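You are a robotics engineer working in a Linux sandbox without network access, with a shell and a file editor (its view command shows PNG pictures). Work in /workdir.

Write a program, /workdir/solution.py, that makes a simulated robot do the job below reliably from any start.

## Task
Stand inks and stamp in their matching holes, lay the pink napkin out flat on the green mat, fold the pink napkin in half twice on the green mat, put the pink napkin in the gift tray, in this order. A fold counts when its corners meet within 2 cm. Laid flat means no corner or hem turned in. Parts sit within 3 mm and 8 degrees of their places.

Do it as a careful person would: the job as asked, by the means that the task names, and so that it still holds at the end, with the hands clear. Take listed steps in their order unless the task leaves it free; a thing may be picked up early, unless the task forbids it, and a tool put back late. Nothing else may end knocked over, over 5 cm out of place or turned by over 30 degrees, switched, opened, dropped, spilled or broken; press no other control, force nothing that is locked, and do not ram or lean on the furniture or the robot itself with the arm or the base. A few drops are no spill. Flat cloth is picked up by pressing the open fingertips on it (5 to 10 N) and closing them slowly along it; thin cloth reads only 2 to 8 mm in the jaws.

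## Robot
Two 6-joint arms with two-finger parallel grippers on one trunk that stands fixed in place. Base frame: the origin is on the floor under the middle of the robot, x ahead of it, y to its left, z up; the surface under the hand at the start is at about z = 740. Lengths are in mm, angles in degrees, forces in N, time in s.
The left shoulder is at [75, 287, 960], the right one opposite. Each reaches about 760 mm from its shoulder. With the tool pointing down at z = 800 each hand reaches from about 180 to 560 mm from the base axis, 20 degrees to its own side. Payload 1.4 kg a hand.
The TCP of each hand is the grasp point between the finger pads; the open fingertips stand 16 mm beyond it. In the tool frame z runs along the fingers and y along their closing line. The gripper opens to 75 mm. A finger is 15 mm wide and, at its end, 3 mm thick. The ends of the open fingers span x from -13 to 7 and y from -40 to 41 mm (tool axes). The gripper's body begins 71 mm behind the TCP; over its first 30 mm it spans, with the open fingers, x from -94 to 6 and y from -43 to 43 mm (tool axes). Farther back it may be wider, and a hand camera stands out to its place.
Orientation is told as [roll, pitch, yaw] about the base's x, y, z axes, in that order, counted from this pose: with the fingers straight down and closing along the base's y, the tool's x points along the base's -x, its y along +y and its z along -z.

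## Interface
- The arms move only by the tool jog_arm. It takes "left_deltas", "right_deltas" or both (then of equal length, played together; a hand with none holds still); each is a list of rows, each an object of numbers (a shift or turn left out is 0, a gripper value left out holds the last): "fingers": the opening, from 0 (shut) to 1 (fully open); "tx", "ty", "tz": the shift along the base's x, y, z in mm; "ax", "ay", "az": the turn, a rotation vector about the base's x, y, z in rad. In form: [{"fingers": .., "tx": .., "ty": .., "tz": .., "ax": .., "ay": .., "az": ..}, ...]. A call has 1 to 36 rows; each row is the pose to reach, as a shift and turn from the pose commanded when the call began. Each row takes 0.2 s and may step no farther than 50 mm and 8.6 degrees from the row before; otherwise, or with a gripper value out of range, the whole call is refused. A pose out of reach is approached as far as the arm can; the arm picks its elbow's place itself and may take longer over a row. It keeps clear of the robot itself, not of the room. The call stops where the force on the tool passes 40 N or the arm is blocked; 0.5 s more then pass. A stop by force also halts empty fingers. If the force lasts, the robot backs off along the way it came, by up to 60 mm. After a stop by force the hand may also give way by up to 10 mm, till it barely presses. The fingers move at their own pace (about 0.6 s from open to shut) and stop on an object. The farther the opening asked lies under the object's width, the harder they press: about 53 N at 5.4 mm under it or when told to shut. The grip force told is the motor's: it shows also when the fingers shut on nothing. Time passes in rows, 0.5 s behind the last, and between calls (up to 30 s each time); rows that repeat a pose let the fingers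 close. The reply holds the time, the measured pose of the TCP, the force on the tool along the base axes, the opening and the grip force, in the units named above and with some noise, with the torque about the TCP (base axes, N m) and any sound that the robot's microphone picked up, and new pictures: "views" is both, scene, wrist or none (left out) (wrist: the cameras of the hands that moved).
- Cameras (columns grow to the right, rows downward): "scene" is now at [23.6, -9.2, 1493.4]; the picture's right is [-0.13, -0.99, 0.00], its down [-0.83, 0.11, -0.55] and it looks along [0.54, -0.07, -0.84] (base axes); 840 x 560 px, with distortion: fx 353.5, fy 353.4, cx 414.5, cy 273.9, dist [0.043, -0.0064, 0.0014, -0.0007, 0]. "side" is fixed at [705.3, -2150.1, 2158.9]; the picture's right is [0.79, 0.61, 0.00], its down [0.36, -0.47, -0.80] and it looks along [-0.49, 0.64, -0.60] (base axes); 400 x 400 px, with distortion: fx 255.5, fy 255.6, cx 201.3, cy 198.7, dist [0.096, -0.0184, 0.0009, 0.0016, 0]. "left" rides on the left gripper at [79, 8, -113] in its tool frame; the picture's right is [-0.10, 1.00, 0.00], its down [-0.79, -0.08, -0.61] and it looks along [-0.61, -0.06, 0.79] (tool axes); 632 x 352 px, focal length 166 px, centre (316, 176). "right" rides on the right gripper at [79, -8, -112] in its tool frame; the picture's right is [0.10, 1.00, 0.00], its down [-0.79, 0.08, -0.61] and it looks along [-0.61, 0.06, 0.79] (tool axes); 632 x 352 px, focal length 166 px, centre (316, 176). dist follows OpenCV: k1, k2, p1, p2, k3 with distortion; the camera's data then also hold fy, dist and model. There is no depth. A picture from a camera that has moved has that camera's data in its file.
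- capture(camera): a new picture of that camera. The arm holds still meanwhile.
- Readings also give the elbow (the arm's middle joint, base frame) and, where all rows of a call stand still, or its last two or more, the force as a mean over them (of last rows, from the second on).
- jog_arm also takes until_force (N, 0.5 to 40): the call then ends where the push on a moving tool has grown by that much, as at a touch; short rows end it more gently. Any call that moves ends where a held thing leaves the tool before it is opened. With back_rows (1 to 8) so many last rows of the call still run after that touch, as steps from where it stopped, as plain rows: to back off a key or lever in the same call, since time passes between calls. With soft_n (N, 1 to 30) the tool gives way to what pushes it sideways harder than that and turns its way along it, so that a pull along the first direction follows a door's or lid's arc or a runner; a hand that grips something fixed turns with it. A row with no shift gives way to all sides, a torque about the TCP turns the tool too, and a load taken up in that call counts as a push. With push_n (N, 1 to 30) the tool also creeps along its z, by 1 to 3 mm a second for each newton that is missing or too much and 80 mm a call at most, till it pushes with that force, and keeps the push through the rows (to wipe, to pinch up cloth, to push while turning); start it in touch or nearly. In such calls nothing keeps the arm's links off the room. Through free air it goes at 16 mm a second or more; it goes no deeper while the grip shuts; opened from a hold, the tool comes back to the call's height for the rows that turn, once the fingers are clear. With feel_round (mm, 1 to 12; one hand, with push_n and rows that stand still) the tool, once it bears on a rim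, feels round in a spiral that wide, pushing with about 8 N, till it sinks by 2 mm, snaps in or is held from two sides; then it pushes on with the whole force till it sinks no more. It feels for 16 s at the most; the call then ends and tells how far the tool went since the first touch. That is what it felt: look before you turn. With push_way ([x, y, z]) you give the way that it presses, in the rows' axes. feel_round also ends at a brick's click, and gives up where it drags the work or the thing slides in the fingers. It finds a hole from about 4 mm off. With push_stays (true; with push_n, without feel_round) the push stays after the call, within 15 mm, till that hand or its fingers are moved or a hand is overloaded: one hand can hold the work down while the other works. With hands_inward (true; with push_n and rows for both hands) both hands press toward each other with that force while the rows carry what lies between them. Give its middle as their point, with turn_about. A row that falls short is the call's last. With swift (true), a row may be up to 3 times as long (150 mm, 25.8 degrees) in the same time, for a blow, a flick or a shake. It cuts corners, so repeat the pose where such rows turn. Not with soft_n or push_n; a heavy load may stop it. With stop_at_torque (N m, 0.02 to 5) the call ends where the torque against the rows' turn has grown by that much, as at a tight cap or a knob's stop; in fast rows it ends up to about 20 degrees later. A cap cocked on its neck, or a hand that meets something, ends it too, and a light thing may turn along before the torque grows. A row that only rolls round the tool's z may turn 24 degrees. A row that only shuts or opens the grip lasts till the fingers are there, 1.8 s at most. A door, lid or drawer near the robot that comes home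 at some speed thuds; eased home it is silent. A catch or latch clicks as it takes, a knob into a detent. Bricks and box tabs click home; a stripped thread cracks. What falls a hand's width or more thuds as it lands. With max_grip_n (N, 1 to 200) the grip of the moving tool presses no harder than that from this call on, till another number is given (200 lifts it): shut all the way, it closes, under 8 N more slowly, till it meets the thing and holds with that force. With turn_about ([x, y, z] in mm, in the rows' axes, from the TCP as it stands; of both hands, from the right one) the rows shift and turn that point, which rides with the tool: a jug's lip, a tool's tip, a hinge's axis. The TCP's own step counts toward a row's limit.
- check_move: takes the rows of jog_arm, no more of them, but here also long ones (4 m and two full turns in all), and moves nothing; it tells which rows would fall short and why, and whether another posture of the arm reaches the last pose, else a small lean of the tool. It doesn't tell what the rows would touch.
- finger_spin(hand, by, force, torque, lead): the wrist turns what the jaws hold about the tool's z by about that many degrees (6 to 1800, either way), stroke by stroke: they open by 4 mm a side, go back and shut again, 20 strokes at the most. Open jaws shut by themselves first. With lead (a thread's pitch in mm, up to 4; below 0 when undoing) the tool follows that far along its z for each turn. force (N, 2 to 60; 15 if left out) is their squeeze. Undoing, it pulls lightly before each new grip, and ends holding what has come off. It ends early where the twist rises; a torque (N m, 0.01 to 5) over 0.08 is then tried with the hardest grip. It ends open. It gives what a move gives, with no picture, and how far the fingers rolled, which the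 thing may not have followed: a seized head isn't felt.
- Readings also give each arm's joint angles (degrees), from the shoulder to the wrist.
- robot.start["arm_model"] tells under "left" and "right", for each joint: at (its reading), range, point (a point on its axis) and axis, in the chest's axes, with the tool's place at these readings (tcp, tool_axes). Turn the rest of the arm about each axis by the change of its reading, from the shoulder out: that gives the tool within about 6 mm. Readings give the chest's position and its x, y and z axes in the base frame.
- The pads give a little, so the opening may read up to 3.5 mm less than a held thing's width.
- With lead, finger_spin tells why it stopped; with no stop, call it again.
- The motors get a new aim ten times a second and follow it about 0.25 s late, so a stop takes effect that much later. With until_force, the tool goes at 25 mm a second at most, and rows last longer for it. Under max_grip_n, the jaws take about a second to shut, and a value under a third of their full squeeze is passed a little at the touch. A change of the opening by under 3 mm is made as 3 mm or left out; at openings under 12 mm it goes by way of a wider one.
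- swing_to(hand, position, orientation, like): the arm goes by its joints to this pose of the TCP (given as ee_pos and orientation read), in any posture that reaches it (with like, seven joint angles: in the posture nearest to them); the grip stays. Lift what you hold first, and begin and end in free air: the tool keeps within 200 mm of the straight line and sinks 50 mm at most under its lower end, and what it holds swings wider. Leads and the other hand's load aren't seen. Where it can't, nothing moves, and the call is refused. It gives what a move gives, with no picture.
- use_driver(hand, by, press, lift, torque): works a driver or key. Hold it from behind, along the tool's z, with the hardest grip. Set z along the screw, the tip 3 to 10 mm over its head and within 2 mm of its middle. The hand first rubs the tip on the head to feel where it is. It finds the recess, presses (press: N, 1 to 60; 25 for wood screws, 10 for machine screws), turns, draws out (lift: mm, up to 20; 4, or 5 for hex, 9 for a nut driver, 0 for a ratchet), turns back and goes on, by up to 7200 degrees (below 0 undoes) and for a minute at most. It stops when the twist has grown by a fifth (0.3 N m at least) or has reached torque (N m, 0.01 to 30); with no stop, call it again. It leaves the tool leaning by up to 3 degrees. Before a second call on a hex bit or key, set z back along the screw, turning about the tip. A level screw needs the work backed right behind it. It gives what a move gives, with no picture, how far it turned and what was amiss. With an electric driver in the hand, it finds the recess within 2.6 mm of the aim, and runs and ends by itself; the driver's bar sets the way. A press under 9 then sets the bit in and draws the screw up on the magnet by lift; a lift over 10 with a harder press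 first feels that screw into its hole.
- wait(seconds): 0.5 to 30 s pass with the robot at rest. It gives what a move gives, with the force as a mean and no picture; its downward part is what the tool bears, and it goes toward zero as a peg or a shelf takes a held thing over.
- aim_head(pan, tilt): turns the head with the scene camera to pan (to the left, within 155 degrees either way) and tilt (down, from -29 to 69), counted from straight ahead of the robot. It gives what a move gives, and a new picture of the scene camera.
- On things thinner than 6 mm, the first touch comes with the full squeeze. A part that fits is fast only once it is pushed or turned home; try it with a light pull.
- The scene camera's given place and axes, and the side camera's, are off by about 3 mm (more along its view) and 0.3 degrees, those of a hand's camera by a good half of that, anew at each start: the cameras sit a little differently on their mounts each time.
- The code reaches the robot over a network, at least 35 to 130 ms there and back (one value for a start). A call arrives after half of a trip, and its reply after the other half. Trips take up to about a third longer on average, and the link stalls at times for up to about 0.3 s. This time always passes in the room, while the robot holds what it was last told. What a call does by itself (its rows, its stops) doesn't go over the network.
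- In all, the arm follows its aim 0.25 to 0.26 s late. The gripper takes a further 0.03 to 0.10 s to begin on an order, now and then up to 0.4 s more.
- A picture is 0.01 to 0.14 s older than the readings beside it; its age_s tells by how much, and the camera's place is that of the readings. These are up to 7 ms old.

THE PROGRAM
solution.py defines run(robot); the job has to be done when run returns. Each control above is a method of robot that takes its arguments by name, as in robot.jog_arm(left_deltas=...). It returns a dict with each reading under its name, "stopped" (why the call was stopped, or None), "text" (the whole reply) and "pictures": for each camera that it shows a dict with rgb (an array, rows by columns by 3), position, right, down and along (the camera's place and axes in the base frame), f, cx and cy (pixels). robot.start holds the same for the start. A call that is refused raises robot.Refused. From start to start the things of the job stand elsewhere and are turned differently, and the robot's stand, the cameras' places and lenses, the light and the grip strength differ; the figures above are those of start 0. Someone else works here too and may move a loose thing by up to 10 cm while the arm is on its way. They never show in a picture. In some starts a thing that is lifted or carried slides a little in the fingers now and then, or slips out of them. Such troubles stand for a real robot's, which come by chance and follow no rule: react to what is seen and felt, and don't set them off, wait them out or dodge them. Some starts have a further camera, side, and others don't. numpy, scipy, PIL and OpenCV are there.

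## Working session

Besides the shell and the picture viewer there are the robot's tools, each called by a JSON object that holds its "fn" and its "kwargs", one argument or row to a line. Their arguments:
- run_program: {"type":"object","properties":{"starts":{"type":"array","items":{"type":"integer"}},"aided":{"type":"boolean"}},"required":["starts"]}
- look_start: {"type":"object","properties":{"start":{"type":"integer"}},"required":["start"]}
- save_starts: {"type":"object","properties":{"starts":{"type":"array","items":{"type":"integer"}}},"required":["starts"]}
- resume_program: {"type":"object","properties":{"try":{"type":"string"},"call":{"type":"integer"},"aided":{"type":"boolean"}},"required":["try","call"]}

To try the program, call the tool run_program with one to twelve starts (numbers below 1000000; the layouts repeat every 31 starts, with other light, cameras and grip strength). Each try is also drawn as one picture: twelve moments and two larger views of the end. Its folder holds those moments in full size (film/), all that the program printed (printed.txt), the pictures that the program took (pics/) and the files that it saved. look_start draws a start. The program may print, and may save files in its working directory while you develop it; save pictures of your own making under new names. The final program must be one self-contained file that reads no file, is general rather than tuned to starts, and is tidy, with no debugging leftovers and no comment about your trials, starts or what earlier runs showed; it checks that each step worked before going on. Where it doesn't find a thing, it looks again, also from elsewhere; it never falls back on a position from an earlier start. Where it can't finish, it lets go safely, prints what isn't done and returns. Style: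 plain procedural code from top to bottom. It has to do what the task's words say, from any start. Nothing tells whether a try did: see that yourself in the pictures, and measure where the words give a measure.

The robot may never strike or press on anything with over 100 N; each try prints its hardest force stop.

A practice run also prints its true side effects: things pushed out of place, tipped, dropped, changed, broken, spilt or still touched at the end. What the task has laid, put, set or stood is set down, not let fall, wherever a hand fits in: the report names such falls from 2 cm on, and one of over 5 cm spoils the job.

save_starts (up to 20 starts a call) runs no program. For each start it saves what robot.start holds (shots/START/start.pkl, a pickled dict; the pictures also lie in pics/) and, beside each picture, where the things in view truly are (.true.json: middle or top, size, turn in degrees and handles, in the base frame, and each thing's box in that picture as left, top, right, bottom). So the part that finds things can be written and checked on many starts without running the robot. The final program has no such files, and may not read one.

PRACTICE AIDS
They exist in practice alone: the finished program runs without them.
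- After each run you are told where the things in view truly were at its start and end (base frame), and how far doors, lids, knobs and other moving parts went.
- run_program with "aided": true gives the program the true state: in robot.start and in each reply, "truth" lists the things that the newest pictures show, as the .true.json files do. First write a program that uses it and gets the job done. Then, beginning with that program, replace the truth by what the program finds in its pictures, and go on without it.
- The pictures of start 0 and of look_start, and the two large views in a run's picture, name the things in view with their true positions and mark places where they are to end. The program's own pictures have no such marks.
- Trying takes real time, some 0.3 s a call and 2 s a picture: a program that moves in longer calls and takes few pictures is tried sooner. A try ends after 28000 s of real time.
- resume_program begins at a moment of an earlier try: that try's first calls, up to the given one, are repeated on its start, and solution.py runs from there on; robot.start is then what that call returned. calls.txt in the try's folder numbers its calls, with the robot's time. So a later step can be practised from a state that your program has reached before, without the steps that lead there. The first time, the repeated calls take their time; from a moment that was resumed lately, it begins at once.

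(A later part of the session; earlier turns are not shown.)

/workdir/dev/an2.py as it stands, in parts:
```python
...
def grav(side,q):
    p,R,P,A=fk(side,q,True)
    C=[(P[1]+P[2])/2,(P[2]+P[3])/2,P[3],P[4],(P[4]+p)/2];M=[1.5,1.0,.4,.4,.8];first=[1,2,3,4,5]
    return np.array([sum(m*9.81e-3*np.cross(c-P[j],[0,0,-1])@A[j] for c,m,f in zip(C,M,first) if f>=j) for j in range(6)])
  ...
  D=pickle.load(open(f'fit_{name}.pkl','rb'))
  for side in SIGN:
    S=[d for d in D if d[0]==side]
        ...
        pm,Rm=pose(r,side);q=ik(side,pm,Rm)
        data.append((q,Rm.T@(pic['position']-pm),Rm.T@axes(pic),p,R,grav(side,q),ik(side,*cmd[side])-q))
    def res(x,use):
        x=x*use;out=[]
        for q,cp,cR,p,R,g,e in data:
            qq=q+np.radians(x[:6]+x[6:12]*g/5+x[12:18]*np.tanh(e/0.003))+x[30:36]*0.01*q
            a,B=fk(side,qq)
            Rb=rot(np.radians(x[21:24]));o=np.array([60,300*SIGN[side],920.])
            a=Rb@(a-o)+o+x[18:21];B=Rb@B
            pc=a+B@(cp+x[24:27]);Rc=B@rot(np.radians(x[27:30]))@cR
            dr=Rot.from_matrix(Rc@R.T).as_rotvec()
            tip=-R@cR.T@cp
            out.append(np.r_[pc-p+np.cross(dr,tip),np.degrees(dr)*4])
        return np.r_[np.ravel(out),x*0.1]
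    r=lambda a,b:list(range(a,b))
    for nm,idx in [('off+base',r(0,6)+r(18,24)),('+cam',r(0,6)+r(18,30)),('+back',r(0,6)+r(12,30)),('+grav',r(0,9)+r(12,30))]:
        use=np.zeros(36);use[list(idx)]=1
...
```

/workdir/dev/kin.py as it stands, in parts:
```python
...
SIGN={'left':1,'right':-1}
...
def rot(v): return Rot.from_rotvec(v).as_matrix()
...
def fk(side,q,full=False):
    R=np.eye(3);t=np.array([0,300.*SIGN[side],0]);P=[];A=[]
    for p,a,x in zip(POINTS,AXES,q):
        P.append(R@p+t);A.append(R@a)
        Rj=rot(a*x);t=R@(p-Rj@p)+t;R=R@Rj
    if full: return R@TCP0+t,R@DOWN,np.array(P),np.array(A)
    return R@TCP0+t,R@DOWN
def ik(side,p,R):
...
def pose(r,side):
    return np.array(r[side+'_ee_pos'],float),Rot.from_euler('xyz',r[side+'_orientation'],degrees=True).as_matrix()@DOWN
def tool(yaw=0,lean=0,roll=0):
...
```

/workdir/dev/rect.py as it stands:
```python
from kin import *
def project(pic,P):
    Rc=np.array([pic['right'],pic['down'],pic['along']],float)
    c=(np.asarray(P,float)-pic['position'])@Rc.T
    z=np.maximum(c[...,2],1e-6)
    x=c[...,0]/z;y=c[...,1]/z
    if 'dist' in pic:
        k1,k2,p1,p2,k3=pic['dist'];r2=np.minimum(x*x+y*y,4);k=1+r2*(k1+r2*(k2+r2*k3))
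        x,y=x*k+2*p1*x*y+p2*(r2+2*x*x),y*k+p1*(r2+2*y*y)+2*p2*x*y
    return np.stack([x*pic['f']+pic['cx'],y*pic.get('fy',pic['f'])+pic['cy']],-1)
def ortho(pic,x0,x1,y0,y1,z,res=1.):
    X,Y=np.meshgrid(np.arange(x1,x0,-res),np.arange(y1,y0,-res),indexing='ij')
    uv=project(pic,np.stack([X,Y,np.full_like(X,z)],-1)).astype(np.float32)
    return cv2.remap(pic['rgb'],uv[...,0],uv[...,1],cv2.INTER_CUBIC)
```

```bash
cd /workdir/dev; python3 - <<'E'
s=open('an2.py').read()
s=s.replace("tip=-R@cR.T@cp","tip=-R@cR.T@cp;c0=np.r_[top[:2],742.];p=c0+(p-c0)*(1+x[30]/100)").replace("+x[30:36]*0.01*q","")
s=s.replace("  for side in SIGN:","  top=pickle.load(open(f'../runs/{name}/log.pkl','rb'))[0]\n  for side in SIGN:")
s=s.replace("[('off+base',r(0,6)+r(18,24)),('+cam',r(0,6)+r(18,30)),('+back',r(0,6)+r(12,30)),('+grav',r(0,9)+r(12,30))]","[('+grav',r(0,9)+r(12,21)+r(24,31))]").replace("[:5])","[[0,1,3,4,5]])")
open('an2b.py','w').write(s)
E
python3 an2b.py 003_start1 003_start13
cat > an3.py <<'E'
from kin import *
import sys
np.set_printoptions(precision=2,suppress=True,linewidth=200)
exec(open('an2.py').read().split('for name')[0].split('linewidth=200)')[1])
for name in sys.argv[1:]:
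  mat,log=pickle.load(open(f'../runs/{name}/log.pkl','rb'))
  for side in SIGN:
    log2=[(c,r) for c,r in log if 't' in r];X=[]
    for i in range(2,len(log2)):
        if side not in log2[i][1]['pictures']: continue
        qc=ik(side,*log2[i][0][side]);q0=ik(side,*log2[i-2][0][side])
        if np.abs(qc-ik(side,*log2[i-1][0][side])).max()>1e-6: continue
        # direction at the end of the straight path
        p1,R1=log2[i][0][side];p0,R0=log2[i-2][0][side]
        qn=ik(side,p1+(p0-p1)*.3,rot(Rot.from_matrix(R0@R1.T).as_rotvec()*.3)@R1)
        qm=ik(side,*pose(log2[i][1],side))
        X.append((np.degrees(qc-qn),np.degrees(qc-qm),grav(side,qm)))
    X=np.array(X);print(name,side)
    for j in range(6):
        ok=np.abs(X[:,0,j])>1.5;s=np.sign(X[ok,0,j]);e=X[ok,1,j];g=X[ok,2,j]
        A=np.c_[s,s*np.abs(g),g] if j in(1,2) else np.c_[s,np.ones(len(s))]
        if ok.sum()>3:
            c=np.linalg.lstsq(A,e,rcond=None)[0];print(j,ok.sum(),c,round(np.std(A@c-e),2),g.min().round(1),g.max().round(1))
E
python3 an3.py 003_start1 003_start13
```

```text
003_start1 left 30 30 +grav [0.3  0.37 1.01 0.18 0.07 0.1 ]
[[-0.53 -0.44 -0.55 -0.07  1.54 -2.1 ]
 [-0.    0.26  1.31 -2.75  3.51  3.22]
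 [ 3.98 -0.48 -0.51 -2.71 -7.02 -3.1 ]
 [ 1.73  0.68 -3.29 -0.01  0.07  1.12]
 [-0.01 15.64 11.21  0.11 -1.63  2.58]]
003_start1 right 26 27 +grav [0.47 0.49 0.52 0.08 0.05 0.1 ]
[[ -0.42  -0.67   0.21  -0.88   1.15   1.28]
 [ -0.     0.29  -0.37   2.3   -8.99   3.46]
 [ -5.72   0.67  -2.48 -16.43 -10.76  24.92]
 [  1.41  -0.89  -4.34  -0.09  -0.11  -0.29]
 [ -0.28 -10.88 -95.03 -32.99  11.69   3.96]]
003_start13 left 35 35 +grav [0.45 0.44 0.61 0.1  0.07 0.08]
[[  0.47  -0.48   0.99  -4.18  -1.29  -1.71]
 [  0.     0.4   -1.62  -2.21  -1.22   1.81]
 [-21.79   3.06   0.4    8.22 -12.93  -9.92]
 [  2.81   1.59  -3.3    0.12  -0.35  -0.55]
 [  0.55  -5.08  -5.6    3.6   -1.25   2.91]]
003_start13 right 31 32 +grav [0.23 0.36 0.4  0.08 0.05 0.05]
[[ -0.13  -0.4   -0.76   0.65  -0.24   1.14]
 [  0.     0.13   0.7   -2.49  -2.04   0.34]
 [  1.43   1.82  -3.78 -14.16  -7.09   1.91]
 [ -1.23  -0.19  -2.46  -0.2   -0.33  -0.34]
 [ -0.32  -4.     3.72  -2.58  -2.69  -0.93]]
003_start1 left
0 17 [ 0.17 -0.05] 0.22 0.0 0.0
1 20 [-0.73  0.23 -0.03] 0.35 6.3 12.5
2 21 [ 0.6   0.08 -0.02] 0.58 4.9 5.6
3 20 [ 0.74 -0.13] 0.37 -0.1 0.4
4 7 [ 0.87 -0.05] 0.12 -0.1 0.2
5 16 [0.87 0.09] 0.19 -0.1 0.0
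003_start1 right
0 14 [ 0.21 -0.16] 0.34 0.0 0.0
1 19 [ 0.23  0.12 -0.03] 0.39 5.7 12.6
2 22 [ 3.61 -0.51 -0.01] 0.66 4.5 5.6
3 19 [ 0.87 -0.15] 0.36 -0.0 0.5
4 11 [0.89 0.13] 0.14 -0.2 0.1
5 19 [0.73 0.15] 0.26 -0.0 0.1
003_start13 left
0 17 [0.16 0.03] 0.21 0.0 0.0
1 17 [-1.5   0.3  -0.02] 0.43 7.8 12.9
2 21 [ 4.87 -0.73 -0.07] 0.66 5.0 5.7
3 20 [1.03 0.11] 0.4 -0.1 0.5
4 10 [ 0.91 -0.11] 0.14 -0.1 0.2
5 17 [ 0.89 -0.01] 0.17 -0.1 0.0
003_start13 right
0 14 [ 0.15 -0.08] 0.14 0.0 0.0
1 18 [ 0.81  0.06 -0.03] 0.34 7.5 12.5
2 19 [ 3.05 -0.43 -0.02] 0.41 4.6 5.6
3 18 [ 0.71 -0.03] 0.23 -0.2 0.5
4 13 [0.76 0.05] 0.13 -0.1 0.2
5 19 [ 0.74 -0.03] 0.14 -0.0 0.1
```

```bash
cd /workdir/dev; cat > an4.py <<'E'
from kin import *
np.set_printoptions(precision=2,suppress=True,linewidth=200)
for name in ['003_start1','003_start13']:
  mat,log=pickle.load(open(f'../runs/{name}/log.pkl','rb'))
  for side in SIGN:
    X=[]
    for c,r in log:
        if side not in r['pictures']: continue
        qm=ik(side,*pose(r,side));p,R,P,A=fk(side,qm,True)
        F=np.array(r[side+'_force']);T=np.array(r[side+'_ft_torque'])
        tau=np.array([a@(np.cross((p-o)/1000,F)+T) for o,a in zip(P,A)])
        X.append((ik(side,*c[side])-qm,tau))
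    X=np.array(X)
    print(name,side,np.array([np.polyfit(X[:,0,j],X[:,1,j],1)[0] for j in range(6)]),np.array([np.corrcoef(X[:,0,j],X[:,1,j])[0,1] for j in range(6)]),np.degrees(np.median(np.abs(X[:,0]),0)))
E
python3 an4.py; python3 -c "
from rect import *
o=[]
for s in (2,18,5):
    d=pickle.load(open(f'../shots/{s}/start.pkl','rb'));pic=d['pictures']['scene']
    i=ortho(pic,100,1000,-900,800,740.,2.0)
    for y in range(-800,800,100): cv2.line(i,((800-y)//2,0),((800-y)//2,8),(255,0,0),1);cv2.putText(i,str(y),((800-y)//2-12,20),0,.35,(255,255,0))
    for x in range(200,1000,100): cv2.line(i,(0,(1000-x)//2),(8,(1000-x)//2),(255,0,0),1);cv2.putText(i,str(x),(10,(1000-x)//2+3),0,.35,(255,255,0))
    o.append(i)
d=pickle.load(open('../runs/003_start1/log.pkl','rb'))[1][1][1]['pictures']['scene']
i=ortho(d,100,1000,-900,800,740.,2.0);o.append(i)
cv2.imwrite('../pics/a.png',np.vstack([np.hstack(o[:2]),np.hstack(o[2:])])[:,:,::-1])
"
```

```text
003_start1 left [ -43.24   37.91 -130.69  130.62   -3.74   -9.98] [-0.53  0.78 -0.9   0.77 -0.25 -0.43] [0.25 1.32 0.88 0.59 0.75 0.64]
003_start1 right [ -31.17   41.11 -108.81   76.03   -3.21   -8.65] [-0.31  0.73 -0.73  0.49 -0.27 -0.4 ] [0.26 1.17 0.94 0.73 0.81 0.67]
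003_start13 left [ -54.11   22.06 -114.61   84.65   -5.34  -10.49] [-0.56  0.53 -0.86  0.69 -0.39 -0.59] [0.2  1.58 1.1  1.02 0.81 0.79]
003_start13 right [ -38.82   30.75 -167.42  106.61   -6.46   -2.37] [-0.53  0.58 -0.91  0.6  -0.48 -0.17] [0.24 1.37 0.84 0.7  0.65 0.72]
```

View /workdir/pics/a.png

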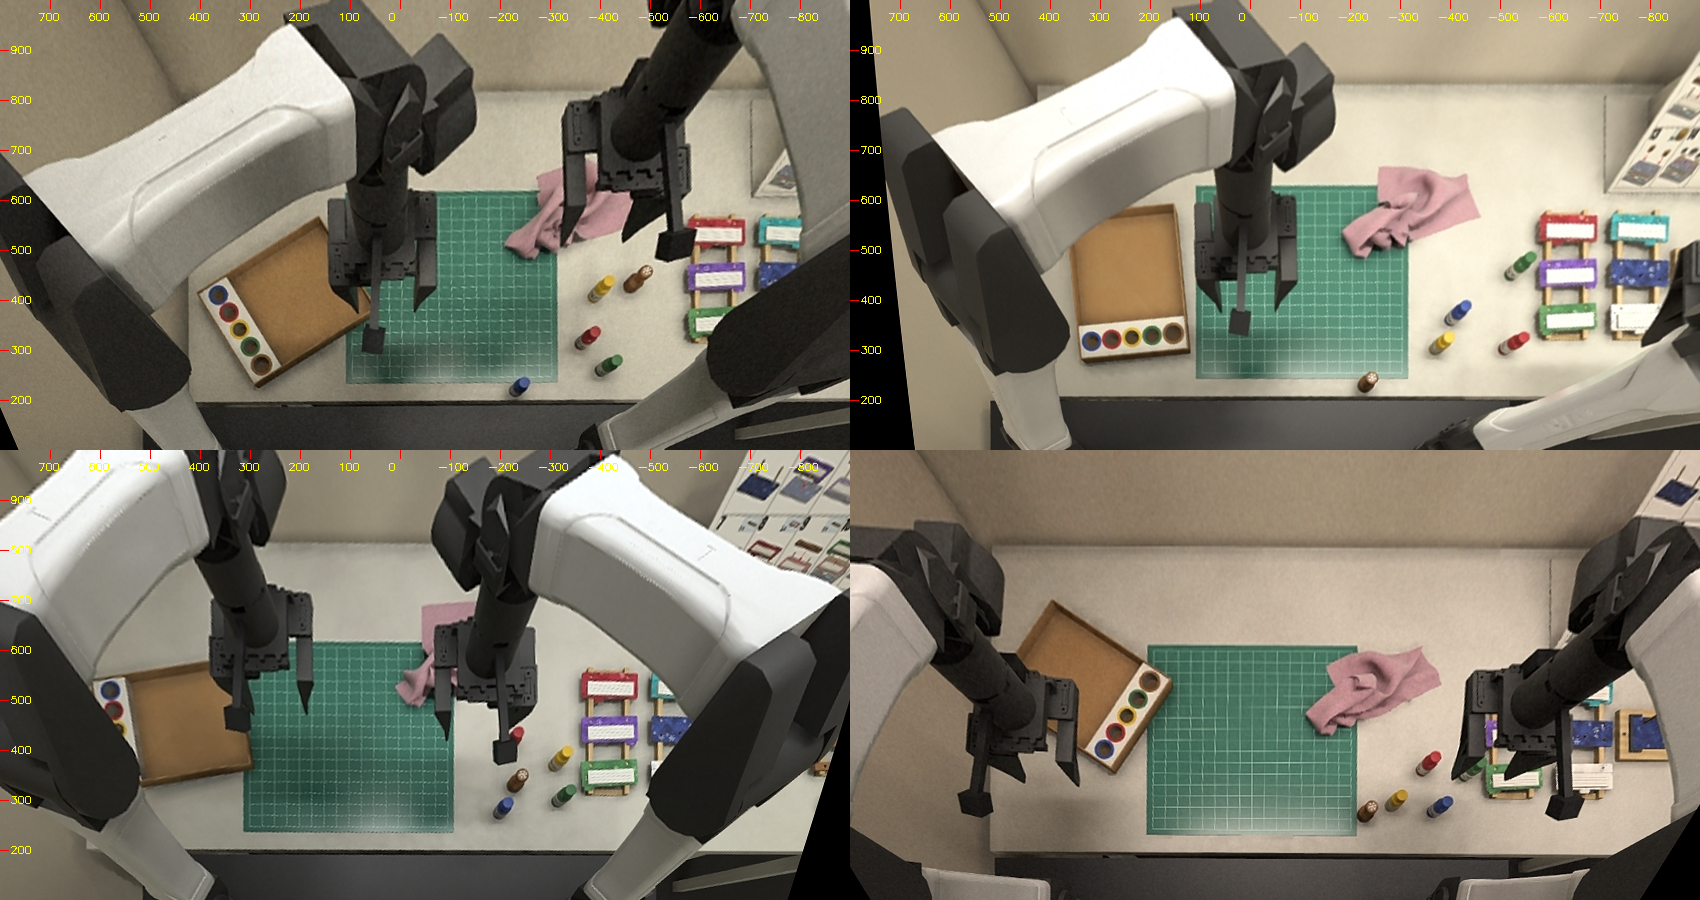

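```bash
cd /workdir/dev; cat > p1_base.py <<'E'
"""Stands the inks and the stamp in the gift tray, lays the napkin flat, folds it twice and puts it in the tray.

Lengths are in mm and angles in radians unless a name or a comment says degrees.  A pose is (position, rotation
matrix).  S is the dict that holds the robot, its last reply and all that has been measured so far.
"""
import itertools

import cv2
import numpy as np
from scipy.ndimage import map_coordinates
from scipy.optimize import least_squares
from scipy.spatial.transform import Rotation

# ---------------------------------------------------------------- the arms

SIDES = {'left': 1, 'right': -1}
DOWN = np.diag([-1.0, 1.0, -1.0])
UP = np.array([0.0, 0.0, 1.0])
JOINT_POINTS = np.array([[60, 0, 919], [80, 0, 960], [80, 0, 1224], [325, 0, 1284], [325, 0, 1210], [325, 0, 1210.0]])
JOINT_AXES = np.array([[0, 0, 1], [0, 1, 0], [0, 1, 0], [0, 1, 0], [1, 0, 0], [0, 0, 1.0]])
HOME_TCP = np.array([281, 0, 1043.7])
JOINT_LOW = np.radians([-140, -80, -68, -172, -80, -112])
JOINT_HIGH = np.radians([140, 110, 80, -5, 80, 112])
BACKLASH = np.radians([0.17, 0.05, 0.02, 0.02, 0.12, 0.07])
TIP = 16.0


def rot(vector):
    return cv2.Rodrigues(np.asarray(vector, float))[0]


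def rotvec(R):
    return Rotation.from_matrix(R).as_rotvec()


def unit(v):
    return np.asarray(v, float) / (np.linalg.norm(v) + 1e-12)


def heading(v):
    return np.degrees(np.arctan2(v[1], v[0]))


def toward(degrees):
    return np.array([np.cos(np.radians(degrees)), np.sin(np.radians(degrees))])


def wrap(degrees, period=360):
    return (degrees + period / 2) % period - period / 2


def at(xy, z):
    return np.array([xy[0], xy[1], z], float)


def tool(yaw=0.0, lean=0.0, roll=0.0):
    """Fingers down, the hand facing yaw, the fingers leaning ahead by lean and to the left by roll (degrees)."""
    yaw, lean, roll = np.radians([yaw, lean, roll])
    return rot([0, 0, yaw]) @ rot([0, -lean, 0]) @ rot([roll, 0, 0]) @ DOWN


def arm_base(side):
    return np.array([60.0, 300.0 * SIDES[side]])


def forward(side, q):
    R, t = np.eye(3), np.array([0.0, 300.0 * SIDES[side], 0.0])
    for point, axis, angle in zip(JOINT_POINTS, JOINT_AXES, q):
        turn = rot(axis * angle)
        t, R = R @ (point - turn @ point) + t, R @ turn
    return R @ HOME_TCP + t, R @ DOWN


def inverse(side, p, R):
    """Joint angles for a pose; the arm is taken as stretched where the pose is too far."""
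    wrist = p + R @ [-44, 0, -166.3] - at(arm_base(side), 960)
    pan = np.arctan2(wrist[1], wrist[0])
    M = rot([0, 0, -pan]) @ R @ DOWN
    pitch, tilt, spin = np.arctan2(M[0, 2], M[2, 2]), -np.arcsin(np.clip(M[1, 2], -1, 1)), np.arctan2(M[1, 0], M[1, 1])
    r, z = np.hypot(wrist[0], wrist[1]) - 20 + 74 * np.sin(pitch), wrist[2] + 74 * np.cos(pitch)
    upper, fore, span = 264.0, np.hypot(245, 60), np.hypot(r, z)
    shoulder = np.arctan2(r, z) - np.arccos(np.clip((upper ** 2 + span ** 2 - fore ** 2) / (2 * upper * span), -1, 1))
    slope = np.arctan2(r - upper * np.sin(shoulder), z - upper * np.cos(shoulder)) - np.arctan2(245, 60)
    return np.array([pan, shoulder, slope - shoulder, pitch - slope, tilt, spin])


def read_pose(reply, side):
    R = Rotation.from_euler('xyz', reply[side + '_orientation'], degrees=True).as_matrix() @ DOWN
    return np.array(reply[side + '_ee_pos'], float), R


def true_pose(side, model, q):
    """Where the tool is at these joint readings; model holds joint offsets (degrees), base shift, camera errors."""
    p, R = forward(side, q + np.radians(model[:6]))
    return p + model[6:9], R


def joints_for(S, side, p, R):
    model = S['model'][side]
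    return inverse(side, p - model[6:9], R) - np.radians(model[:6])


def margin(S, side, p, R):
    """Degrees that the joints have left to their limits at a pose; below 0 it is out of reach."""
    q = joints_for(S, side, p, R)
    return np.degrees(min((q - JOINT_LOW).min(), (JOINT_HIGH - q).min()))


def joints_read(S, side):
    return inverse(side, *read_pose(S['reply'], side))


def joints_now(S, side):
    q = joints_read(S, side)
    return q - BACKLASH * np.tanh((S['command'][side] - q) / 0.003)


def hand(S, side):
    return true_pose(side, S['model'][side], joints_now(S, side))


def friction(q):
    """By how much each joint's command has to lead it before it moves."""
    reach = 264 * np.sin(q[1]) + 130
    return np.radians([0.25, 0.35 + 0.0042 * max(reach, 60), 1.0, 0.7, 0.85, 0.75])


# ---------------------------------------------------------------- moving

class Trouble(Exception):
    """The job cannot be carried on."""


def send(S, plans, fingers=None, **options):
    """Plays rows of commanded joint angles, one list for each side, and keeps track of the command."""
    count = len(next(iter(plans.values())))
    for first in range(0, count, 36):
        rows = {}
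        for side, plan in plans.items():
            p0, R0 = forward(side, S['command'][side])
            rows[side + '_deltas'] = []
            for k in range(first, min(first + 36, count)):
                p, R = forward(side, plan[k])
                row = dict(zip(('tx', 'ty', 'tz', 'ax', 'ay', 'az'), map(float, np.r_[p - p0, rotvec(R @ R0.T)])))
                if fingers and side in fingers:
                    row['fingers'] = float(np.clip(np.broadcast_to(fingers[side], count)[k] / 75, 0, 1))
                rows[side + '_deltas'].append(row)
        if first + 36 < count:
            S['reply'] = S['robot'].jog_arm(**rows, **dict(options, views='none'))
        else:
            S['reply'] = S['robot'].jog_arm(**rows, **dict({'views': 'none'}, **options))
        for side, plan in plans.items():
            S['command'][side] = plan[min(first + 36, count) - 1]
        if S['reply']['stopped']:
            print('stopped:', S['reply']['stopped'])
            for side in plans:
                S['command'][side] = joints_read(S, side)
                S['aim'][side] = hand(S, side)
            return False
    return True


def between(a, b, share):
    return a[0] + (b[0] - a[0]) * share, rot(rotvec(b[1] @ a[1].T) * share) @ a[1]


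def move(S, paths, step=38.0, hold=0, fingers=None, **options):
    """Leads the hands through lists of true poses, with the joints' friction allowed for.  False if stopped."""
    paths = {side: [S['aim'][side]] + (path if isinstance(path, list) else [path]) for side, path in paths.items()}
    poses = {side: [] for side in paths}
    for k in range(len(next(iter(paths.values()))) - 1):
        need = max(max(np.linalg.norm(path[k + 1][0] - path[k][0]) / step,
                       np.degrees(np.linalg.norm(rotvec(path[k + 1][1] @ path[k][1].T))) / 6.5) for path in paths.values())
        count = max(1, int(np.ceil(need - 1e-6)))
        for side, path in paths.items():
            poses[side] += [between(path[k], path[k + 1], (i + 1) / count) for i in range(count)]
    plans = {}
    for side, path in paths.items():
        last = joints_read(S, side)
        lead = S['command'][side] - last
        plans[side] = []
        for pose in poses[side]:
            q = joints_for(S, side, *pose)
            limit = friction(q)
            lead = np.clip(lead + np.clip(5 * (q - last), -0.7 * limit, 0.7 * limit), -limit, limit)
            plans[side].append(q + lead)
            last = q
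        plans[side] += plans[side][-1:] * hold
        S['aim'][side] = path[-1]
    return send(S, in_small_steps(S, plans), fingers, **options)


def in_small_steps(S, plans):
    """Splits any row that is longer than the robot accepts."""
    result = {side: [] for side in plans}
    last = dict(S['command'])
    for k in range(len(next(iter(plans.values())))):
        count = 1
        for side, plan in plans.items():
            (p0, R0), (p1, R1) = forward(side, last[side]), forward(side, plan[k])
            need = max(np.linalg.norm(p1 - p0) / 48.5, np.degrees(np.linalg.norm(rotvec(R1 @ R0.T))) / 8.3)
            count = max(count, int(np.ceil(need * 1.2)) if need > 1 else 1)
        for side, plan in plans.items():
            result[side] += [last[side] + (plan[k] - last[side]) * (i + 1) / count for i in range(count)]
            last[side] = plan[k]
    return result


def miss(S, side):
    """How far the fingertips are from where they are meant to be."""
    (p, R), (p_aim, R_aim) = hand(S, side), S['aim'][side]
    return p + TIP * R[:, 2] - p_aim - TIP * R_aim[:, 2]


def settle(S, sides, within=1.5, tries=4):
    """Works off what friction has left between the hands and their aims."""
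    for _ in range(tries):
        plans = {}
        for side in sides:
            if np.linalg.norm(miss(S, side)) > within:
                goal, q = joints_for(S, side, *S['aim'][side]), joints_read(S, side)
                error = goal - joints_now(S, side)
                way, lead = np.sign(error), S['command'][side] - q
                wanted = q + error + way * np.clip(way * lead, 0.65 * friction(q), 2.2 * friction(q))
                plans[side] = [np.where(np.abs(error) > np.radians(0.08), wanted, S['command'][side])] * 2
        if not plans or not send(S, in_small_steps(S, plans)):
            break


def grip(S, openings, rows=3, **options):
    """Moves the fingers to these openings (mm) with the arms at rest."""
    return send(S, {side: [S['command'][side]] * rows for side in openings}, openings, **options)


def width(S, side):
    return S['reply'][side + '_width']


def parked(side):
    return np.array([270.0, 300.0 if side == 'left' else -400.0, 1130.0]), tool(0 if side == 'left' else -25, 35)


def park(S, sides=tuple(SIDES), **options):
    return move(S, {side: parked(side) for side in sides}, step=44, **options)


# ---------------------------------------------------------------- cameras

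def camera_axes(pic):
    u, _, v = np.linalg.svd(np.array([pic['right'], pic['down'], pic['along']], float).T)
    return u @ v


def placed(pic, p, R):
    return dict(pic, position=np.asarray(p, float), right=R[:, 0], down=R[:, 1], along=R[:, 2])


def nudged(pic, x):
    return placed(pic, pic['position'] + x[:3], rot(np.radians(x[3:6])) @ camera_axes(pic))


def project(pic, points):
    c = (np.asarray(points, float) - pic['position']) @ np.array([pic['right'], pic['down'], pic['along']], float).T
    depth = np.maximum(c[..., 2], 1e-3)
    x, y = c[..., 0] / depth, c[..., 1] / depth
    if 'dist' in pic:
        k1, k2, p1, p2, k3 = pic['dist']
        r2 = np.minimum(x * x + y * y, 3.0)
        k = 1 + r2 * (k1 + r2 * (k2 + r2 * k3))
        x, y = x * k + 2 * p1 * x * y + p2 * (r2 + 2 * x * x), y * k + p1 * (r2 + 2 * y * y) + 2 * p2 * x * y
    return np.stack([x * pic['f'] + pic['cx'], y * pic.get('fy', pic['f']) + pic['cy']], -1)


def rays(pic, pixels):
    K = np.array([[pic['f'], 0, pic['cx']], [0, pic.get('fy', pic['f']), pic['cy']], [0, 0, 1]])
    flat = np.asarray(pixels, float).reshape(-1, 1, 2)
    flat = cv2.undistortPoints(flat, K, np.array(pic.get('dist', np.zeros(5)), float)).reshape(-1, 2)
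    return np.c_[flat, np.ones(len(flat))] @ camera_axes(pic).T


def on_plane(pic, pixels, z):
    d = rays(pic, pixels)
    return pic['position'] + d * ((z - pic['position'][2]) / np.minimum(d[:, 2], -1e-3))[:, None]


def in_picture(pic, pixels, border=2):
    height, breadth = pic['rgb'].shape[:2]
    return ((pixels >= border) & (pixels <= [breadth - 1 - border, height - 1 - border])).all(-1)


def sample(image, pixels):
    """The image's values at any array of pixel positions."""
    flat = np.asarray(pixels, float).reshape(-1, 2)
    layers = image[..., None] if image.ndim == 2 else image
    values = np.stack([map_coordinates(layers[..., c], flat.T[::-1], output=np.float32, order=1, mode='nearest')
                       for c in range(layers.shape[2])], -1)
    return values.reshape(np.shape(pixels)[:-1] + image.shape[2:])


def mounted(pic, mount, side, model, q):
    """A hand camera's picture with the place that the arm's model gives it."""
    p, R = true_pose(side, model, q)
    return placed(pic, p + R @ (mount[0] + model[9:12]), R @ rot(np.radians(model[12:15])) @ mount[1])


def hand_picture(S, side):
    """A new picture of a hand's camera, placed where that camera truly is."""
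    grip_free = S['robot'].jog_arm(**{side + '_deltas': [{}]}, views='wrist')
    S['reply'] = grip_free
    pic = grip_free['pictures'][side]
    p, R = read_pose(S['reply'], side)
    S['mount'][side] = R.T @ (np.array(pic['position'], float) - p), R.T @ camera_axes(pic)
    return dict(mounted(pic, S['mount'][side], side, S['model'][side], joints_now(S, side)), side=side)


def head_picture(S):
    pic = S['robot'].capture(camera='scene')['pictures']['scene']
    return nudged(dict(pic, position=np.array(pic['position'], float)), S['head error'])


# ---------------------------------------------------------------- the mat, and calibrating on its grid

TABLE_Z = 740.0
MAT_Z = 742.0
MAT_SIZE = np.array([380.0, 420.0])
GRID_SHARE = 0.9434


def to_frame(frame, points):
    """Points in a flat frame (x, y, turn)."""
    c, s = np.cos(frame[2]), np.sin(frame[2])
    return (np.asarray(points, float)[..., :2] - frame[:2]) @ np.array([[c, -s], [s, c]])


def from_frame(frame, points, z):
    c, s = np.cos(frame[2]), np.sin(frame[2])
    xy = np.asarray(points, float) @ np.array([[c, s], [-s, c]]) + frame[:2]
    return np.concatenate([xy, np.broadcast_to(z, xy.shape[:-1])[..., None]], -1)


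def smooth(pic, sigma=1.0):
    return cv2.GaussianBlur(pic['rgb'].astype(np.float32), (0, 0), sigma)


def square(size):
    return np.ones((size, size), np.uint8)


def mat_mask(pic):
    red, green, blue = np.moveaxis(smooth(pic), -1, 0)
    mask = (((green - red) / (green + red + 20) > 0.09) & (green > 0.95 * blue)).astype(np.uint8)
    mask = cv2.morphologyEx(cv2.morphologyEx(mask, cv2.MORPH_CLOSE, square(5)), cv2.MORPH_OPEN, square(5))
    count, labels, stats, _ = cv2.connectedComponentsWithStats(mask)
    if count < 2:
        return mask
    return np.isin(labels, 1 + np.flatnonzero(stats[1:, 4] > 0.1 * stats[1:, 4].max())).astype(np.uint8)


def mat_rim(pic, mask):
    """Pixels where the mat borders on the bare table."""
    outlines = cv2.findContours(mask, cv2.RETR_EXTERNAL, cv2.CHAIN_APPROX_NONE)[0]
    if not outlines:
        return np.zeros((0, 2))
    rim = np.vstack([outline[:, 0] for outline in outlines]).astype(float)
    rim = rim[in_picture(pic, rim, 5)][::2]
    soft = cv2.GaussianBlur(mask.astype(np.float32), (0, 0), 2)
    inward = sample(np.dstack([cv2.Sobel(soft, -1, 1, 0), cv2.Sobel(soft, -1, 0, 1)]), rim)
    image = smooth(pic)
    red, green, blue = sample(image, rim - 4 * inward / (np.linalg.norm(inward, axis=1)[:, None] + 1e-6)).T
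    return rim[(green > 0.95 * np.median(image[..., 1][mask > 0])) & (red < 1.28 * green) & (blue > 0.64 * red)]


def off_rim(mat, points):
    return (np.abs(to_frame(mat, points)) - MAT_SIZE / 2).max(-1)


def softened(errors, scale):
    return np.sign(errors) * scale * np.sqrt(np.log1p((errors / scale) ** 2))


def grid_marks(pic, mat, mask, reach):
    """Points of the mat's grid lines, the pixels where those lines show, and the lines' normals in the picture."""
    lines = np.linspace(-0.5, 0.5, 17) * GRID_SHARE
    middles = (lines[1:] + lines[:-1]) / 2
    a, b = [v.ravel() for v in np.meshgrid(lines, np.r_[middles - 0.01, middles + 0.01])]
    marks, across = np.r_[np.c_[a, b], np.c_[b, a]] * MAT_SIZE, np.repeat(np.eye(2), len(a), 0)
    offsets = np.arange(-11, 11.01, 0.5)
    scans = project(pic, from_frame(mat, marks[:, None] + across[:, None] * offsets[:, None], MAT_Z))
    along = project(pic, from_frame(mat, marks + across[:, ::-1], MAT_Z)) - scans[:, 22]
    normals = along[:, ::-1] * [-1, 1] / (np.linalg.norm(along, axis=1)[:, None] + 1e-9)
    usable = in_picture(pic, scans).all(1) & (np.abs(((scans[:, 24] - scans[:, 22]) * normals).sum(1)) > 0.25)
    marks, scans, normals = marks[usable], scans[usable], normals[usable]
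    light = smooth(pic, 0.7)[..., :2].sum(2)
    profiles = map_coordinates(light - cv2.GaussianBlur(light, (0, 0), 1.8), [scans[..., 1], scans[..., 0]], order=3)
    n, i = np.arange(len(marks)), np.argmax(np.where(np.abs(offsets) <= reach, profiles, -99), 1).clip(1, 43)
    before, peak, after = profiles[n, i - 1], profiles[n, i], profiles[n, i + 1]
    shift = np.clip(0.5 * (before - after) / np.minimum(before - 2 * peak + after, -1e-6), -1, 1)
    found = scans[n, i] + shift[:, None] * (scans[n, i + 1] - scans[n, i - 1]) / 2
    good = (peak > 2.5) & (peak >= before) & (peak >= after) & (sample(cv2.erode(mask, square(5)), found) > 0.5)
    return marks[good], found[good], normals[good]


def find_mat(pic):
    """The mat's frame and the head camera's small error, or None."""
    mask = mat_mask(pic)
    rim = on_plane(pic, mat_rim(pic, mask), MAT_Z)
    if len(rim) < 60:
        return None
    inside = on_plane(pic, np.argwhere(mask)[::7, ::-1], MAT_Z)[:, :2].astype(np.float32)
    middle, _, turn = cv2.minAreaRect(inside)
    best = None
    for quarter in (0, 90):
        mat = np.r_[middle, np.radians(wrap(turn + quarter, 180))]
        for scale in (10, 2):
            mat = least_squares(lambda m: softened(off_rim(m, rim), scale), mat, x_scale=[1, 1, 0.01]).x
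        x = np.r_[np.zeros(6), mat]
        for reach, scale in ((10, 2), (6, 0.6), (3, 0.3)):
            marks, found, normals = grid_marks(nudged(pic, x), x[6:], mask, reach)
            fit = least_squares(lambda v: np.r_[softened(((project(nudged(pic, v), from_frame(v[6:], marks, MAT_Z))
                                                           - found) * normals).sum(1), scale),
                                                v[:6] / [3, 3, 4, 0.3, 0.3, 0.3] * 0.4], x, x_scale='jac')
            x = fit.x
        score = np.sum(np.abs(fit.fun[:-6]) < 0.35)
        if score > 150 and score > 0.7 * len(marks) and (best is None or score > best[0]):
            best = score, x[6:], x[:6]
    return best and best[1:]


def place_by_mat(pic, mat, rough):
    """The picture with its camera placed by the mat's grid, or None.  rough: the rim is matched first."""
    mask = mat_mask(pic)
    rim = mat_rim(pic, mask)
    if rough:
        rim = rim[np.abs(off_rim(mat, on_plane(pic, rim, MAT_Z))) < 80] if len(rim) else rim
        if len(rim) < 40:
            return None
        weight = 250 / np.linalg.norm(on_plane(pic, rim, MAT_Z) - pic['position'], axis=1)
        x = np.zeros(6)
        for scale in (20, 6, 2):
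            x = least_squares(lambda v: np.r_[0.3 * softened(off_rim(mat, on_plane(nudged(pic, v), rim, MAT_Z)) * weight,
                                                             scale), v / [4, 4, 4, 2.5, 2.5, 2.5]], x).x
        pic = nudged(pic, x)
    for reach, scale in ((10, 2), (8, 1), (5, 0.4), (3, 0.3))[0 if rough else 2:]:
        marks, found, normals = grid_marks(pic, mat, mask, reach)
        if len(marks) < 150:
            return None
        points = from_frame(mat, marks, MAT_Z)
        fit = least_squares(lambda v: np.r_[((project(nudged(pic, v), points) - found) * normals).sum(1), v * 0.03],
                            np.zeros(6), loss='cauchy', f_scale=scale)
        pic = nudged(pic, fit.x)
    if np.mean(np.abs(fit.fun[:-6]) < 0.5) < 0.85:
        return None
    if rough and np.mean(np.abs(off_rim(mat, on_plane(pic, rim, MAT_Z))) > 12) > 0.3:
        return None
    return pic


def learn_from(S, side, pic, rough=False):
    """Improves the arm's model by a hand picture that shows the mat.  False if the grid was not found."""
    seen = place_by_mat(pic, S['mat'], rough)
    if seen is None:
        return False
    S['sightings'][side].append((joints_now(S, side), seen['position'], camera_axes(seen)))
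    mount = S['mount'][side]

    def errors(model):
        parts = [model / np.r_[0.6, 1, 1.2, 3, 3, 3, 12, 12, 8, 1.5, 1.5, 2.5, 0.25, 0.25, 0.25] * 0.6]
        for q, position, axes in S['sightings'][side][-24:]:
            guess = mounted({}, mount, side, model, q)
            turn = rotvec(camera_axes(guess) @ axes.T)
            shift = guess['position'] - position + np.cross(turn, -axes @ mount[1].T @ mount[0])
            parts.append(softened(np.r_[shift, 5 * np.degrees(turn)], 8 if rough else 2))
        return np.concatenate(parts)

    goal = joints_for(S, side, *S['aim'][side])
    S['model'][side] = least_squares(errors, S['model'][side]).x
    S['aim'][side] = true_pose(side, S['model'][side], goal)
    return True


def calibrate(S, side):
    """Shows the mat to a hand's camera from several sides and fits the arm's model to it."""
    sign = SIDES[side]
    views = [(20, 70, 930, 0, 5, 0), (110, 0, 900, 45, 28, 0), (30, -60, 880, -15, 15, 0), (-40, 40, 850, -55, 0, 8),
             (-60, 130, 840, 20, 0, -10), (120, 130, 850, -30, 30, 0), (0, 0, 960, 0, 10, 0), (50, 100, 900, 30, 15, 0)]
    for count, (ahead, aside, z, turn, lean, roll) in enumerate(views):
        if count >= 6 and len(S['sightings'][side]) >= 5:
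            break
        p = np.array([S['mat'][0] + ahead, np.clip(S['mat'][1] + sign * aside, -150, 150), z])
        p[1] = sign * max(sign * p[1], -70)
        bearing = heading(p[:2] - arm_base(side))
        for extra in range(0, 40, 4):
            R = tool(bearing, lean + extra, sign * roll) @ rot([0, 0, np.radians(sign * turn + bearing / 2)])
            if margin(S, side, p, R) > 8:
                break
            p[:2] -= 8 * toward(bearing)
        move(S, {side: (p, R)}, step=44, hold=1, fingers={side: 75})
        learn_from(S, side, hand_picture(S, side), rough=True)
    if len(S['sightings'][side]) < 3:
        raise Trouble(f'the {side} hand camera does not find the grid of the mat')


def begin(robot):
    S = {'robot': robot, 'reply': robot.start, 'head error': np.zeros(6), 'mount': {},
         'model': {side: np.zeros(15) for side in SIDES}, 'sightings': {side: [] for side in SIDES}}
    S['command'] = {side: joints_read(S, side) for side in SIDES}
    S['aim'] = {side: hand(S, side) for side in SIDES}
    return S


def get_ready(S):
    """Clears the head's view, finds the mat and calibrates both arms on it."""
    park(S)
    for pan, tilt in ((0, 58), (0, 52), (10, 60), (-10, 60)):
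        S['reply'] = S['robot'].aim_head(pan=pan, tilt=tilt)
        pic = S['reply']['pictures']['scene']
        found = find_mat(dict(pic, position=np.array(pic['position'], float)))
        if found:
            break
    else:
        raise Trouble('the green mat is not in view')
    S['mat'], S['head error'] = found
    for side in SIDES:
        calibrate(S, side)
        park(S, [side])

E
cat > t1.py <<'E'
from p1_base import *
import pickle,time
np.set_printoptions(precision=2,suppress=True,linewidth=200)
for name in ['003_start1','003_start13']:
    top,log=pickle.load(open(f'../runs/{name}/log.pkl','rb'))
    mat=np.array([top[0],top[1],0.]);o=''
    for cmd,r in log:
        for side,pic in r['pictures'].items():
            if side=='scene':
                t=time.time();print(top,find_mat(pic),time.time()-t);continue
            p=place_by_mat(pic,mat,True)
            o+=' --' if p is None else ' %.0f'%np.linalg.norm(p['position']-pic['position'])
    print(o)
for s in range(0,20):
    d=pickle.load(open(f'../shots/{s}/start.pkl','rb'));f=find_mat(d['pictures']['scene']);print(s,f and f[0],end='; ')
S={'model':{s:np.zeros(15) for s in SIDES}}
for s in SIDES: print(np.degrees(joints_for(S,s,*parked(s))))
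E
python3 t1.py
```

```text
[425.0, 0.0, 742.0] (array([423.48,  -3.21,  -0.01]), array([ 0.  , -0.  ,  1.76,  0.03, -0.2 , -0.  ])) 0.3450658321380615
 -- 7 -- 7 6 6 7 3 -- -- 7 8 8 8 6 6 -- 4 4 4 4 5 7 6 6 5 6 6 8 8 6 6 6 5 6 8 7 -- -- 4 3 3 4 3 -- 8 7 -- 7 7 -- -- 6 9 5 5 5 5 -- 9 -- 5 -- 5 -- -- 7 -- -- -- -- -- 10 5
[475.0, 0.0, 742.0] (array([478.85,  -3.51,   0.  ]), array([ 0.  , -0.  ,  2.4 ,  0.15,  0.23,  0.  ])) 0.44930100440979004
 11 11 -- -- -- -- -- 12 -- 10 14 14 16 14 8 -- -- 10 11 11 12 11 12 12 9 10 10 8 10 12 15 -- -- -- -- 13 -- 5 4 -- -- -- -- -- -- 3 2 3 3 3 3 5 4 4 3 3 3 2 4 3 3 4 4 4 4 3 3 -- 4 2 3 3 3 4
0 [521.86 -47.52   0.  ]; 1 [424.48  -4.75  -0.01]; 2 [ 425.83 -100.5     0.01]; 3 [476.69 -50.46   0.  ]; 4 [ 427.8  -100.26   -0.  ]; 5 [427.67  99.08  -0.  ]; 6 [477.06 -48.93   0.  ]; 7 [424.74 -53.19   0.  ]; 8 [483.54  55.75  -0.  ]; 9 [428.76  -0.7    0.  ]; 10 [477.43 -50.58   0.  ]; 11 [450.44  47.76  -0.  ]; 12 [476.6   50.79   0.01]; 13 [478.59  -3.11   0.  ]; 14 [428.38  -1.69  -0.  ]; 15 [477.41  50.92   0.  ]; 16 [532.05  47.26  -0.  ]; 17 [371.63  47.87  -0.  ]; 18 [ 428.96 -101.08   -0.  ]; 19 [430.88 -53.59  -0.  ]; [  0.   -25.16   1.54 -11.38  -0.     0.  ]
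[-25.62 -21.1   -0.45 -13.45   0.36   0.51]
```

```bash
cd /workdir/dev; cat > t2.py <<'E'
from p1_base import *
import pickle,time
ims=[]
for name,ids in [('003_start1',(0,2,8,37,44,58)),('003_start13',(2,4,16,30,40,43))]:
    top,log=pickle.load(open(f'../runs/{name}/log.pkl','rb'))
    mat=np.array([top[0],top[1],0.])
    pics=[p for c,r in log for s,p in r['pictures'].items() if s!='scene']
    for i in ids:
        pic=pics[i];m=mat_mask(pic);rim=mat_rim(pic,m).astype(int);im=pic['rgb'].copy()
        cv2.drawContours(im,cv2.findContours(m,cv2.RETR_LIST,1)[0],-1,(0,0,255),1)
        for p in rim: cv2.circle(im,tuple(p),1,(255,0,0),-1)
        ims.append(cv2.resize(im,None,fx=.75,fy=.75,interpolation=cv2.INTER_AREA))
cv2.imwrite('../pics/a.png',np.vstack([np.hstack(ims[i:i+3]) for i in range(0,12,3)])[:,:,::-1])
E
python3 t2.py
```

```text
(no output)
```

View /workdir/pics/a.png

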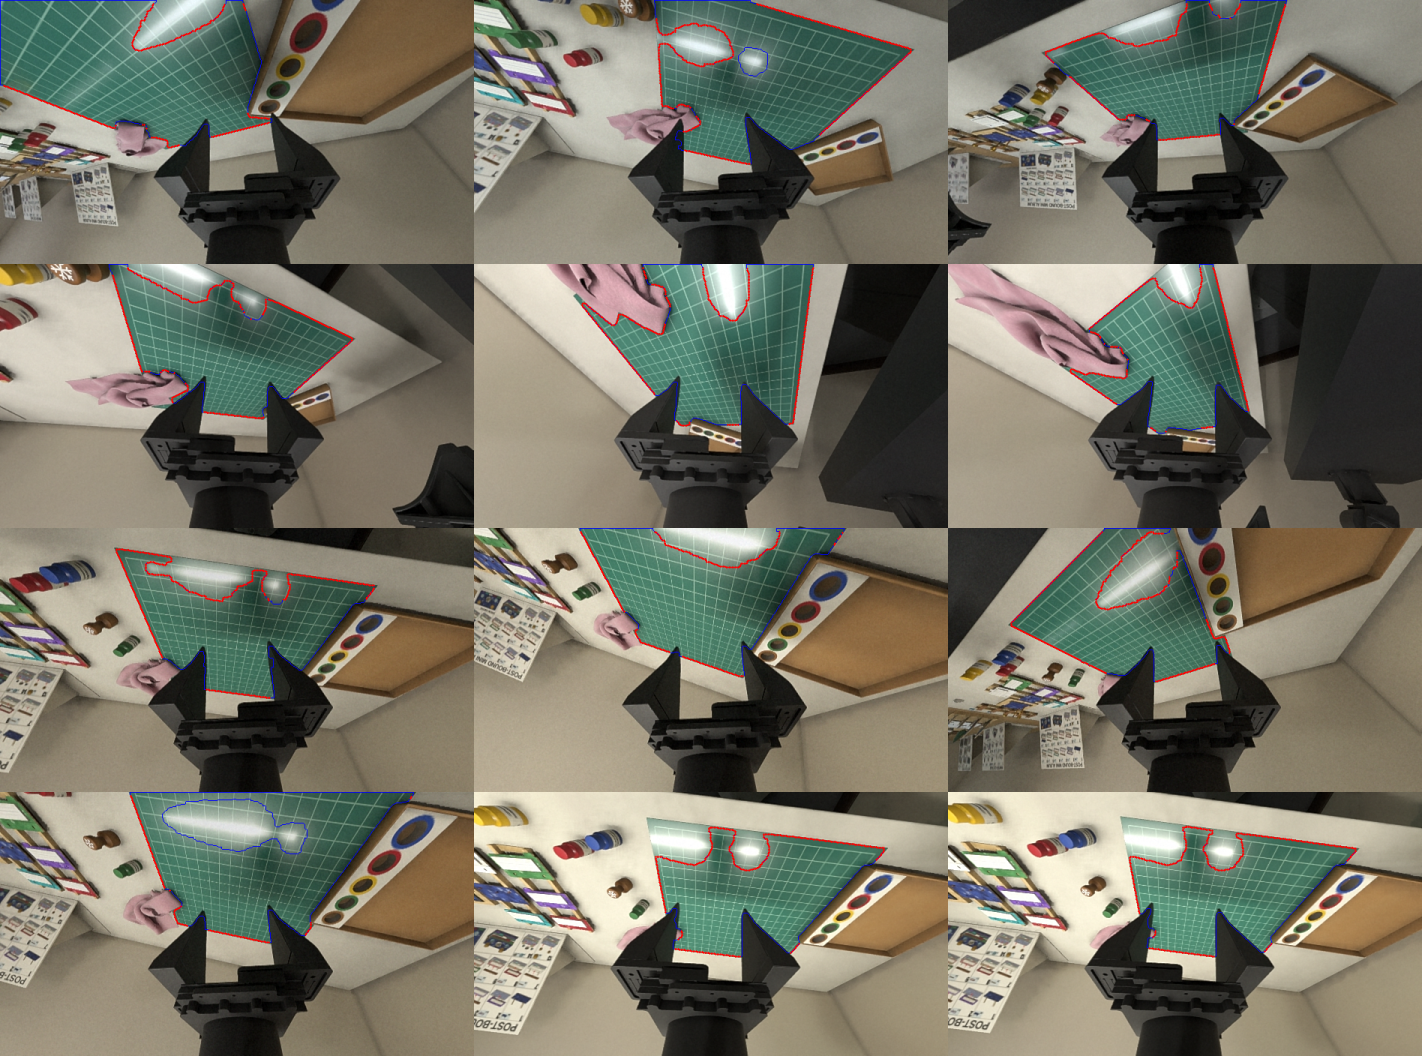

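```bash
cd /workdir/dev; python3 - <<'E'
s=open('p1_base.py').read()
old=s[s.index("    image = smooth(pic)\n    red, green, blue = sample(image, rim - 4"):s.index("def off_rim")]
new='''    inward /= np.linalg.norm(inward, axis=1)[:, None] + 1e-6
    image = smooth(pic)
    greenness = (image[..., 1] - image[..., 0]) / (image[..., 1] + image[..., 0] + 20)
    sharp = sample(greenness, rim + 2.5 * inward) - sample(greenness, rim - 2.5 * inward) > 0.12
    red, green, blue = sample(image, rim - 4 * inward).T
    bare = (green > 0.95 * np.median(image[..., 1][mask > 0])) & (red + blue < 2.14 * green) & (blue > 0.64 * red)
    return rim[sharp & bare]


'''
s=s.replace(old,new)
old=s[s.index("        score = np.sum(np.abs(fit.fun[:-6]) < 0.35)"):s.index("            best = score")]
s=s.replace(old,'''        score = np.sum(np.abs(fit.fun[:-6]) < 0.35)
        on_rim = np.mean(np.abs(off_rim(x[6:], on_plane(nudged(pic, x), rim_pixels, MAT_Z))) < 8)
        if score > max(150, 0.7 * len(marks)) and on_rim > 0.75 and (best is None or score > best[0]):
''')
s=s.replace('''    rim = on_plane(pic, mat_rim(pic, mask), MAT_Z)
    if len(rim) < 60:
        return None
''','''    rim_pixels = mat_rim(pic, mask)
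    if len(rim_pixels) < 60:
        return None
    rim = on_plane(pic, rim_pixels, MAT_Z)
''').replace("MAT_Z))) > 12) > 0.3:","MAT_Z))) > 12) > 0.15:")
open('p1_base.py','w').write(s)
E
python3 t1.py
```

```text
[425.0, 0.0, 742.0] (array([423.48,  -3.21,  -0.01]), array([ 0.  ,  0.  ,  1.76,  0.03, -0.2 , -0.  ])) 0.37187910079956055
 6 7 7 7 6 6 7 3 8 6 7 8 8 8 6 6 9 4 4 4 4 5 7 6 6 5 6 6 8 8 6 6 6 5 6 8 7 6 4 4 3 3 4 3 2 8 7 7 7 7 8 5 6 9 5 5 5 5 4 9 9 5 5 5 5 6 7 6 6 6 6 6 10 5
[475.0, 0.0, 742.0] (array([478.85,  -3.51,   0.  ]), array([ 0.  , -0.  ,  2.4 ,  0.15,  0.23,  0.  ])) 0.3926095962524414
 11 11 14 13 13 13 12 12 14 10 14 14 16 14 8 13 11 10 11 11 12 11 12 12 9 10 10 8 10 12 15 9 9 9 9 13 15 5 4 3 3 3 3 4 3 3 2 3 3 3 3 5 4 4 3 3 3 2 4 3 3 4 4 4 4 3 3 3 4 2 3 3 3 4
0 [521.86 -47.52   0.  ]; 1 [424.48  -4.75  -0.01]; 2 [ 425.83 -100.5     0.01]; 3 [476.69 -50.46   0.  ]; 4 [ 427.8  -100.26   -0.  ]; 5 [427.67  99.08  -0.  ]; 6 [477.06 -48.93   0.  ]; 7 [424.74 -53.19   0.  ]; 8 [483.54  55.75  -0.  ]; 9 [428.76  -0.7    0.  ]; 10 [477.43 -50.58   0.  ]; 11 [428.01  47.73  -0.  ]; 12 [476.6   50.79   0.01]; 13 [478.6   -3.11   0.  ]; 14 [428.38  -1.69  -0.  ]; 15 [477.41  50.92   0.  ]; 16 [532.05  47.26  -0.  ]; 17 [371.63  47.87  -0.  ]; 18 [ 428.96 -101.08   -0.  ]; 19 [430.88 -53.59  -0.  ]; [  0.   -25.16   1.54 -11.38  -0.     0.  ]
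[-25.62 -21.1   -0.45 -13.45   0.36   0.51]
```

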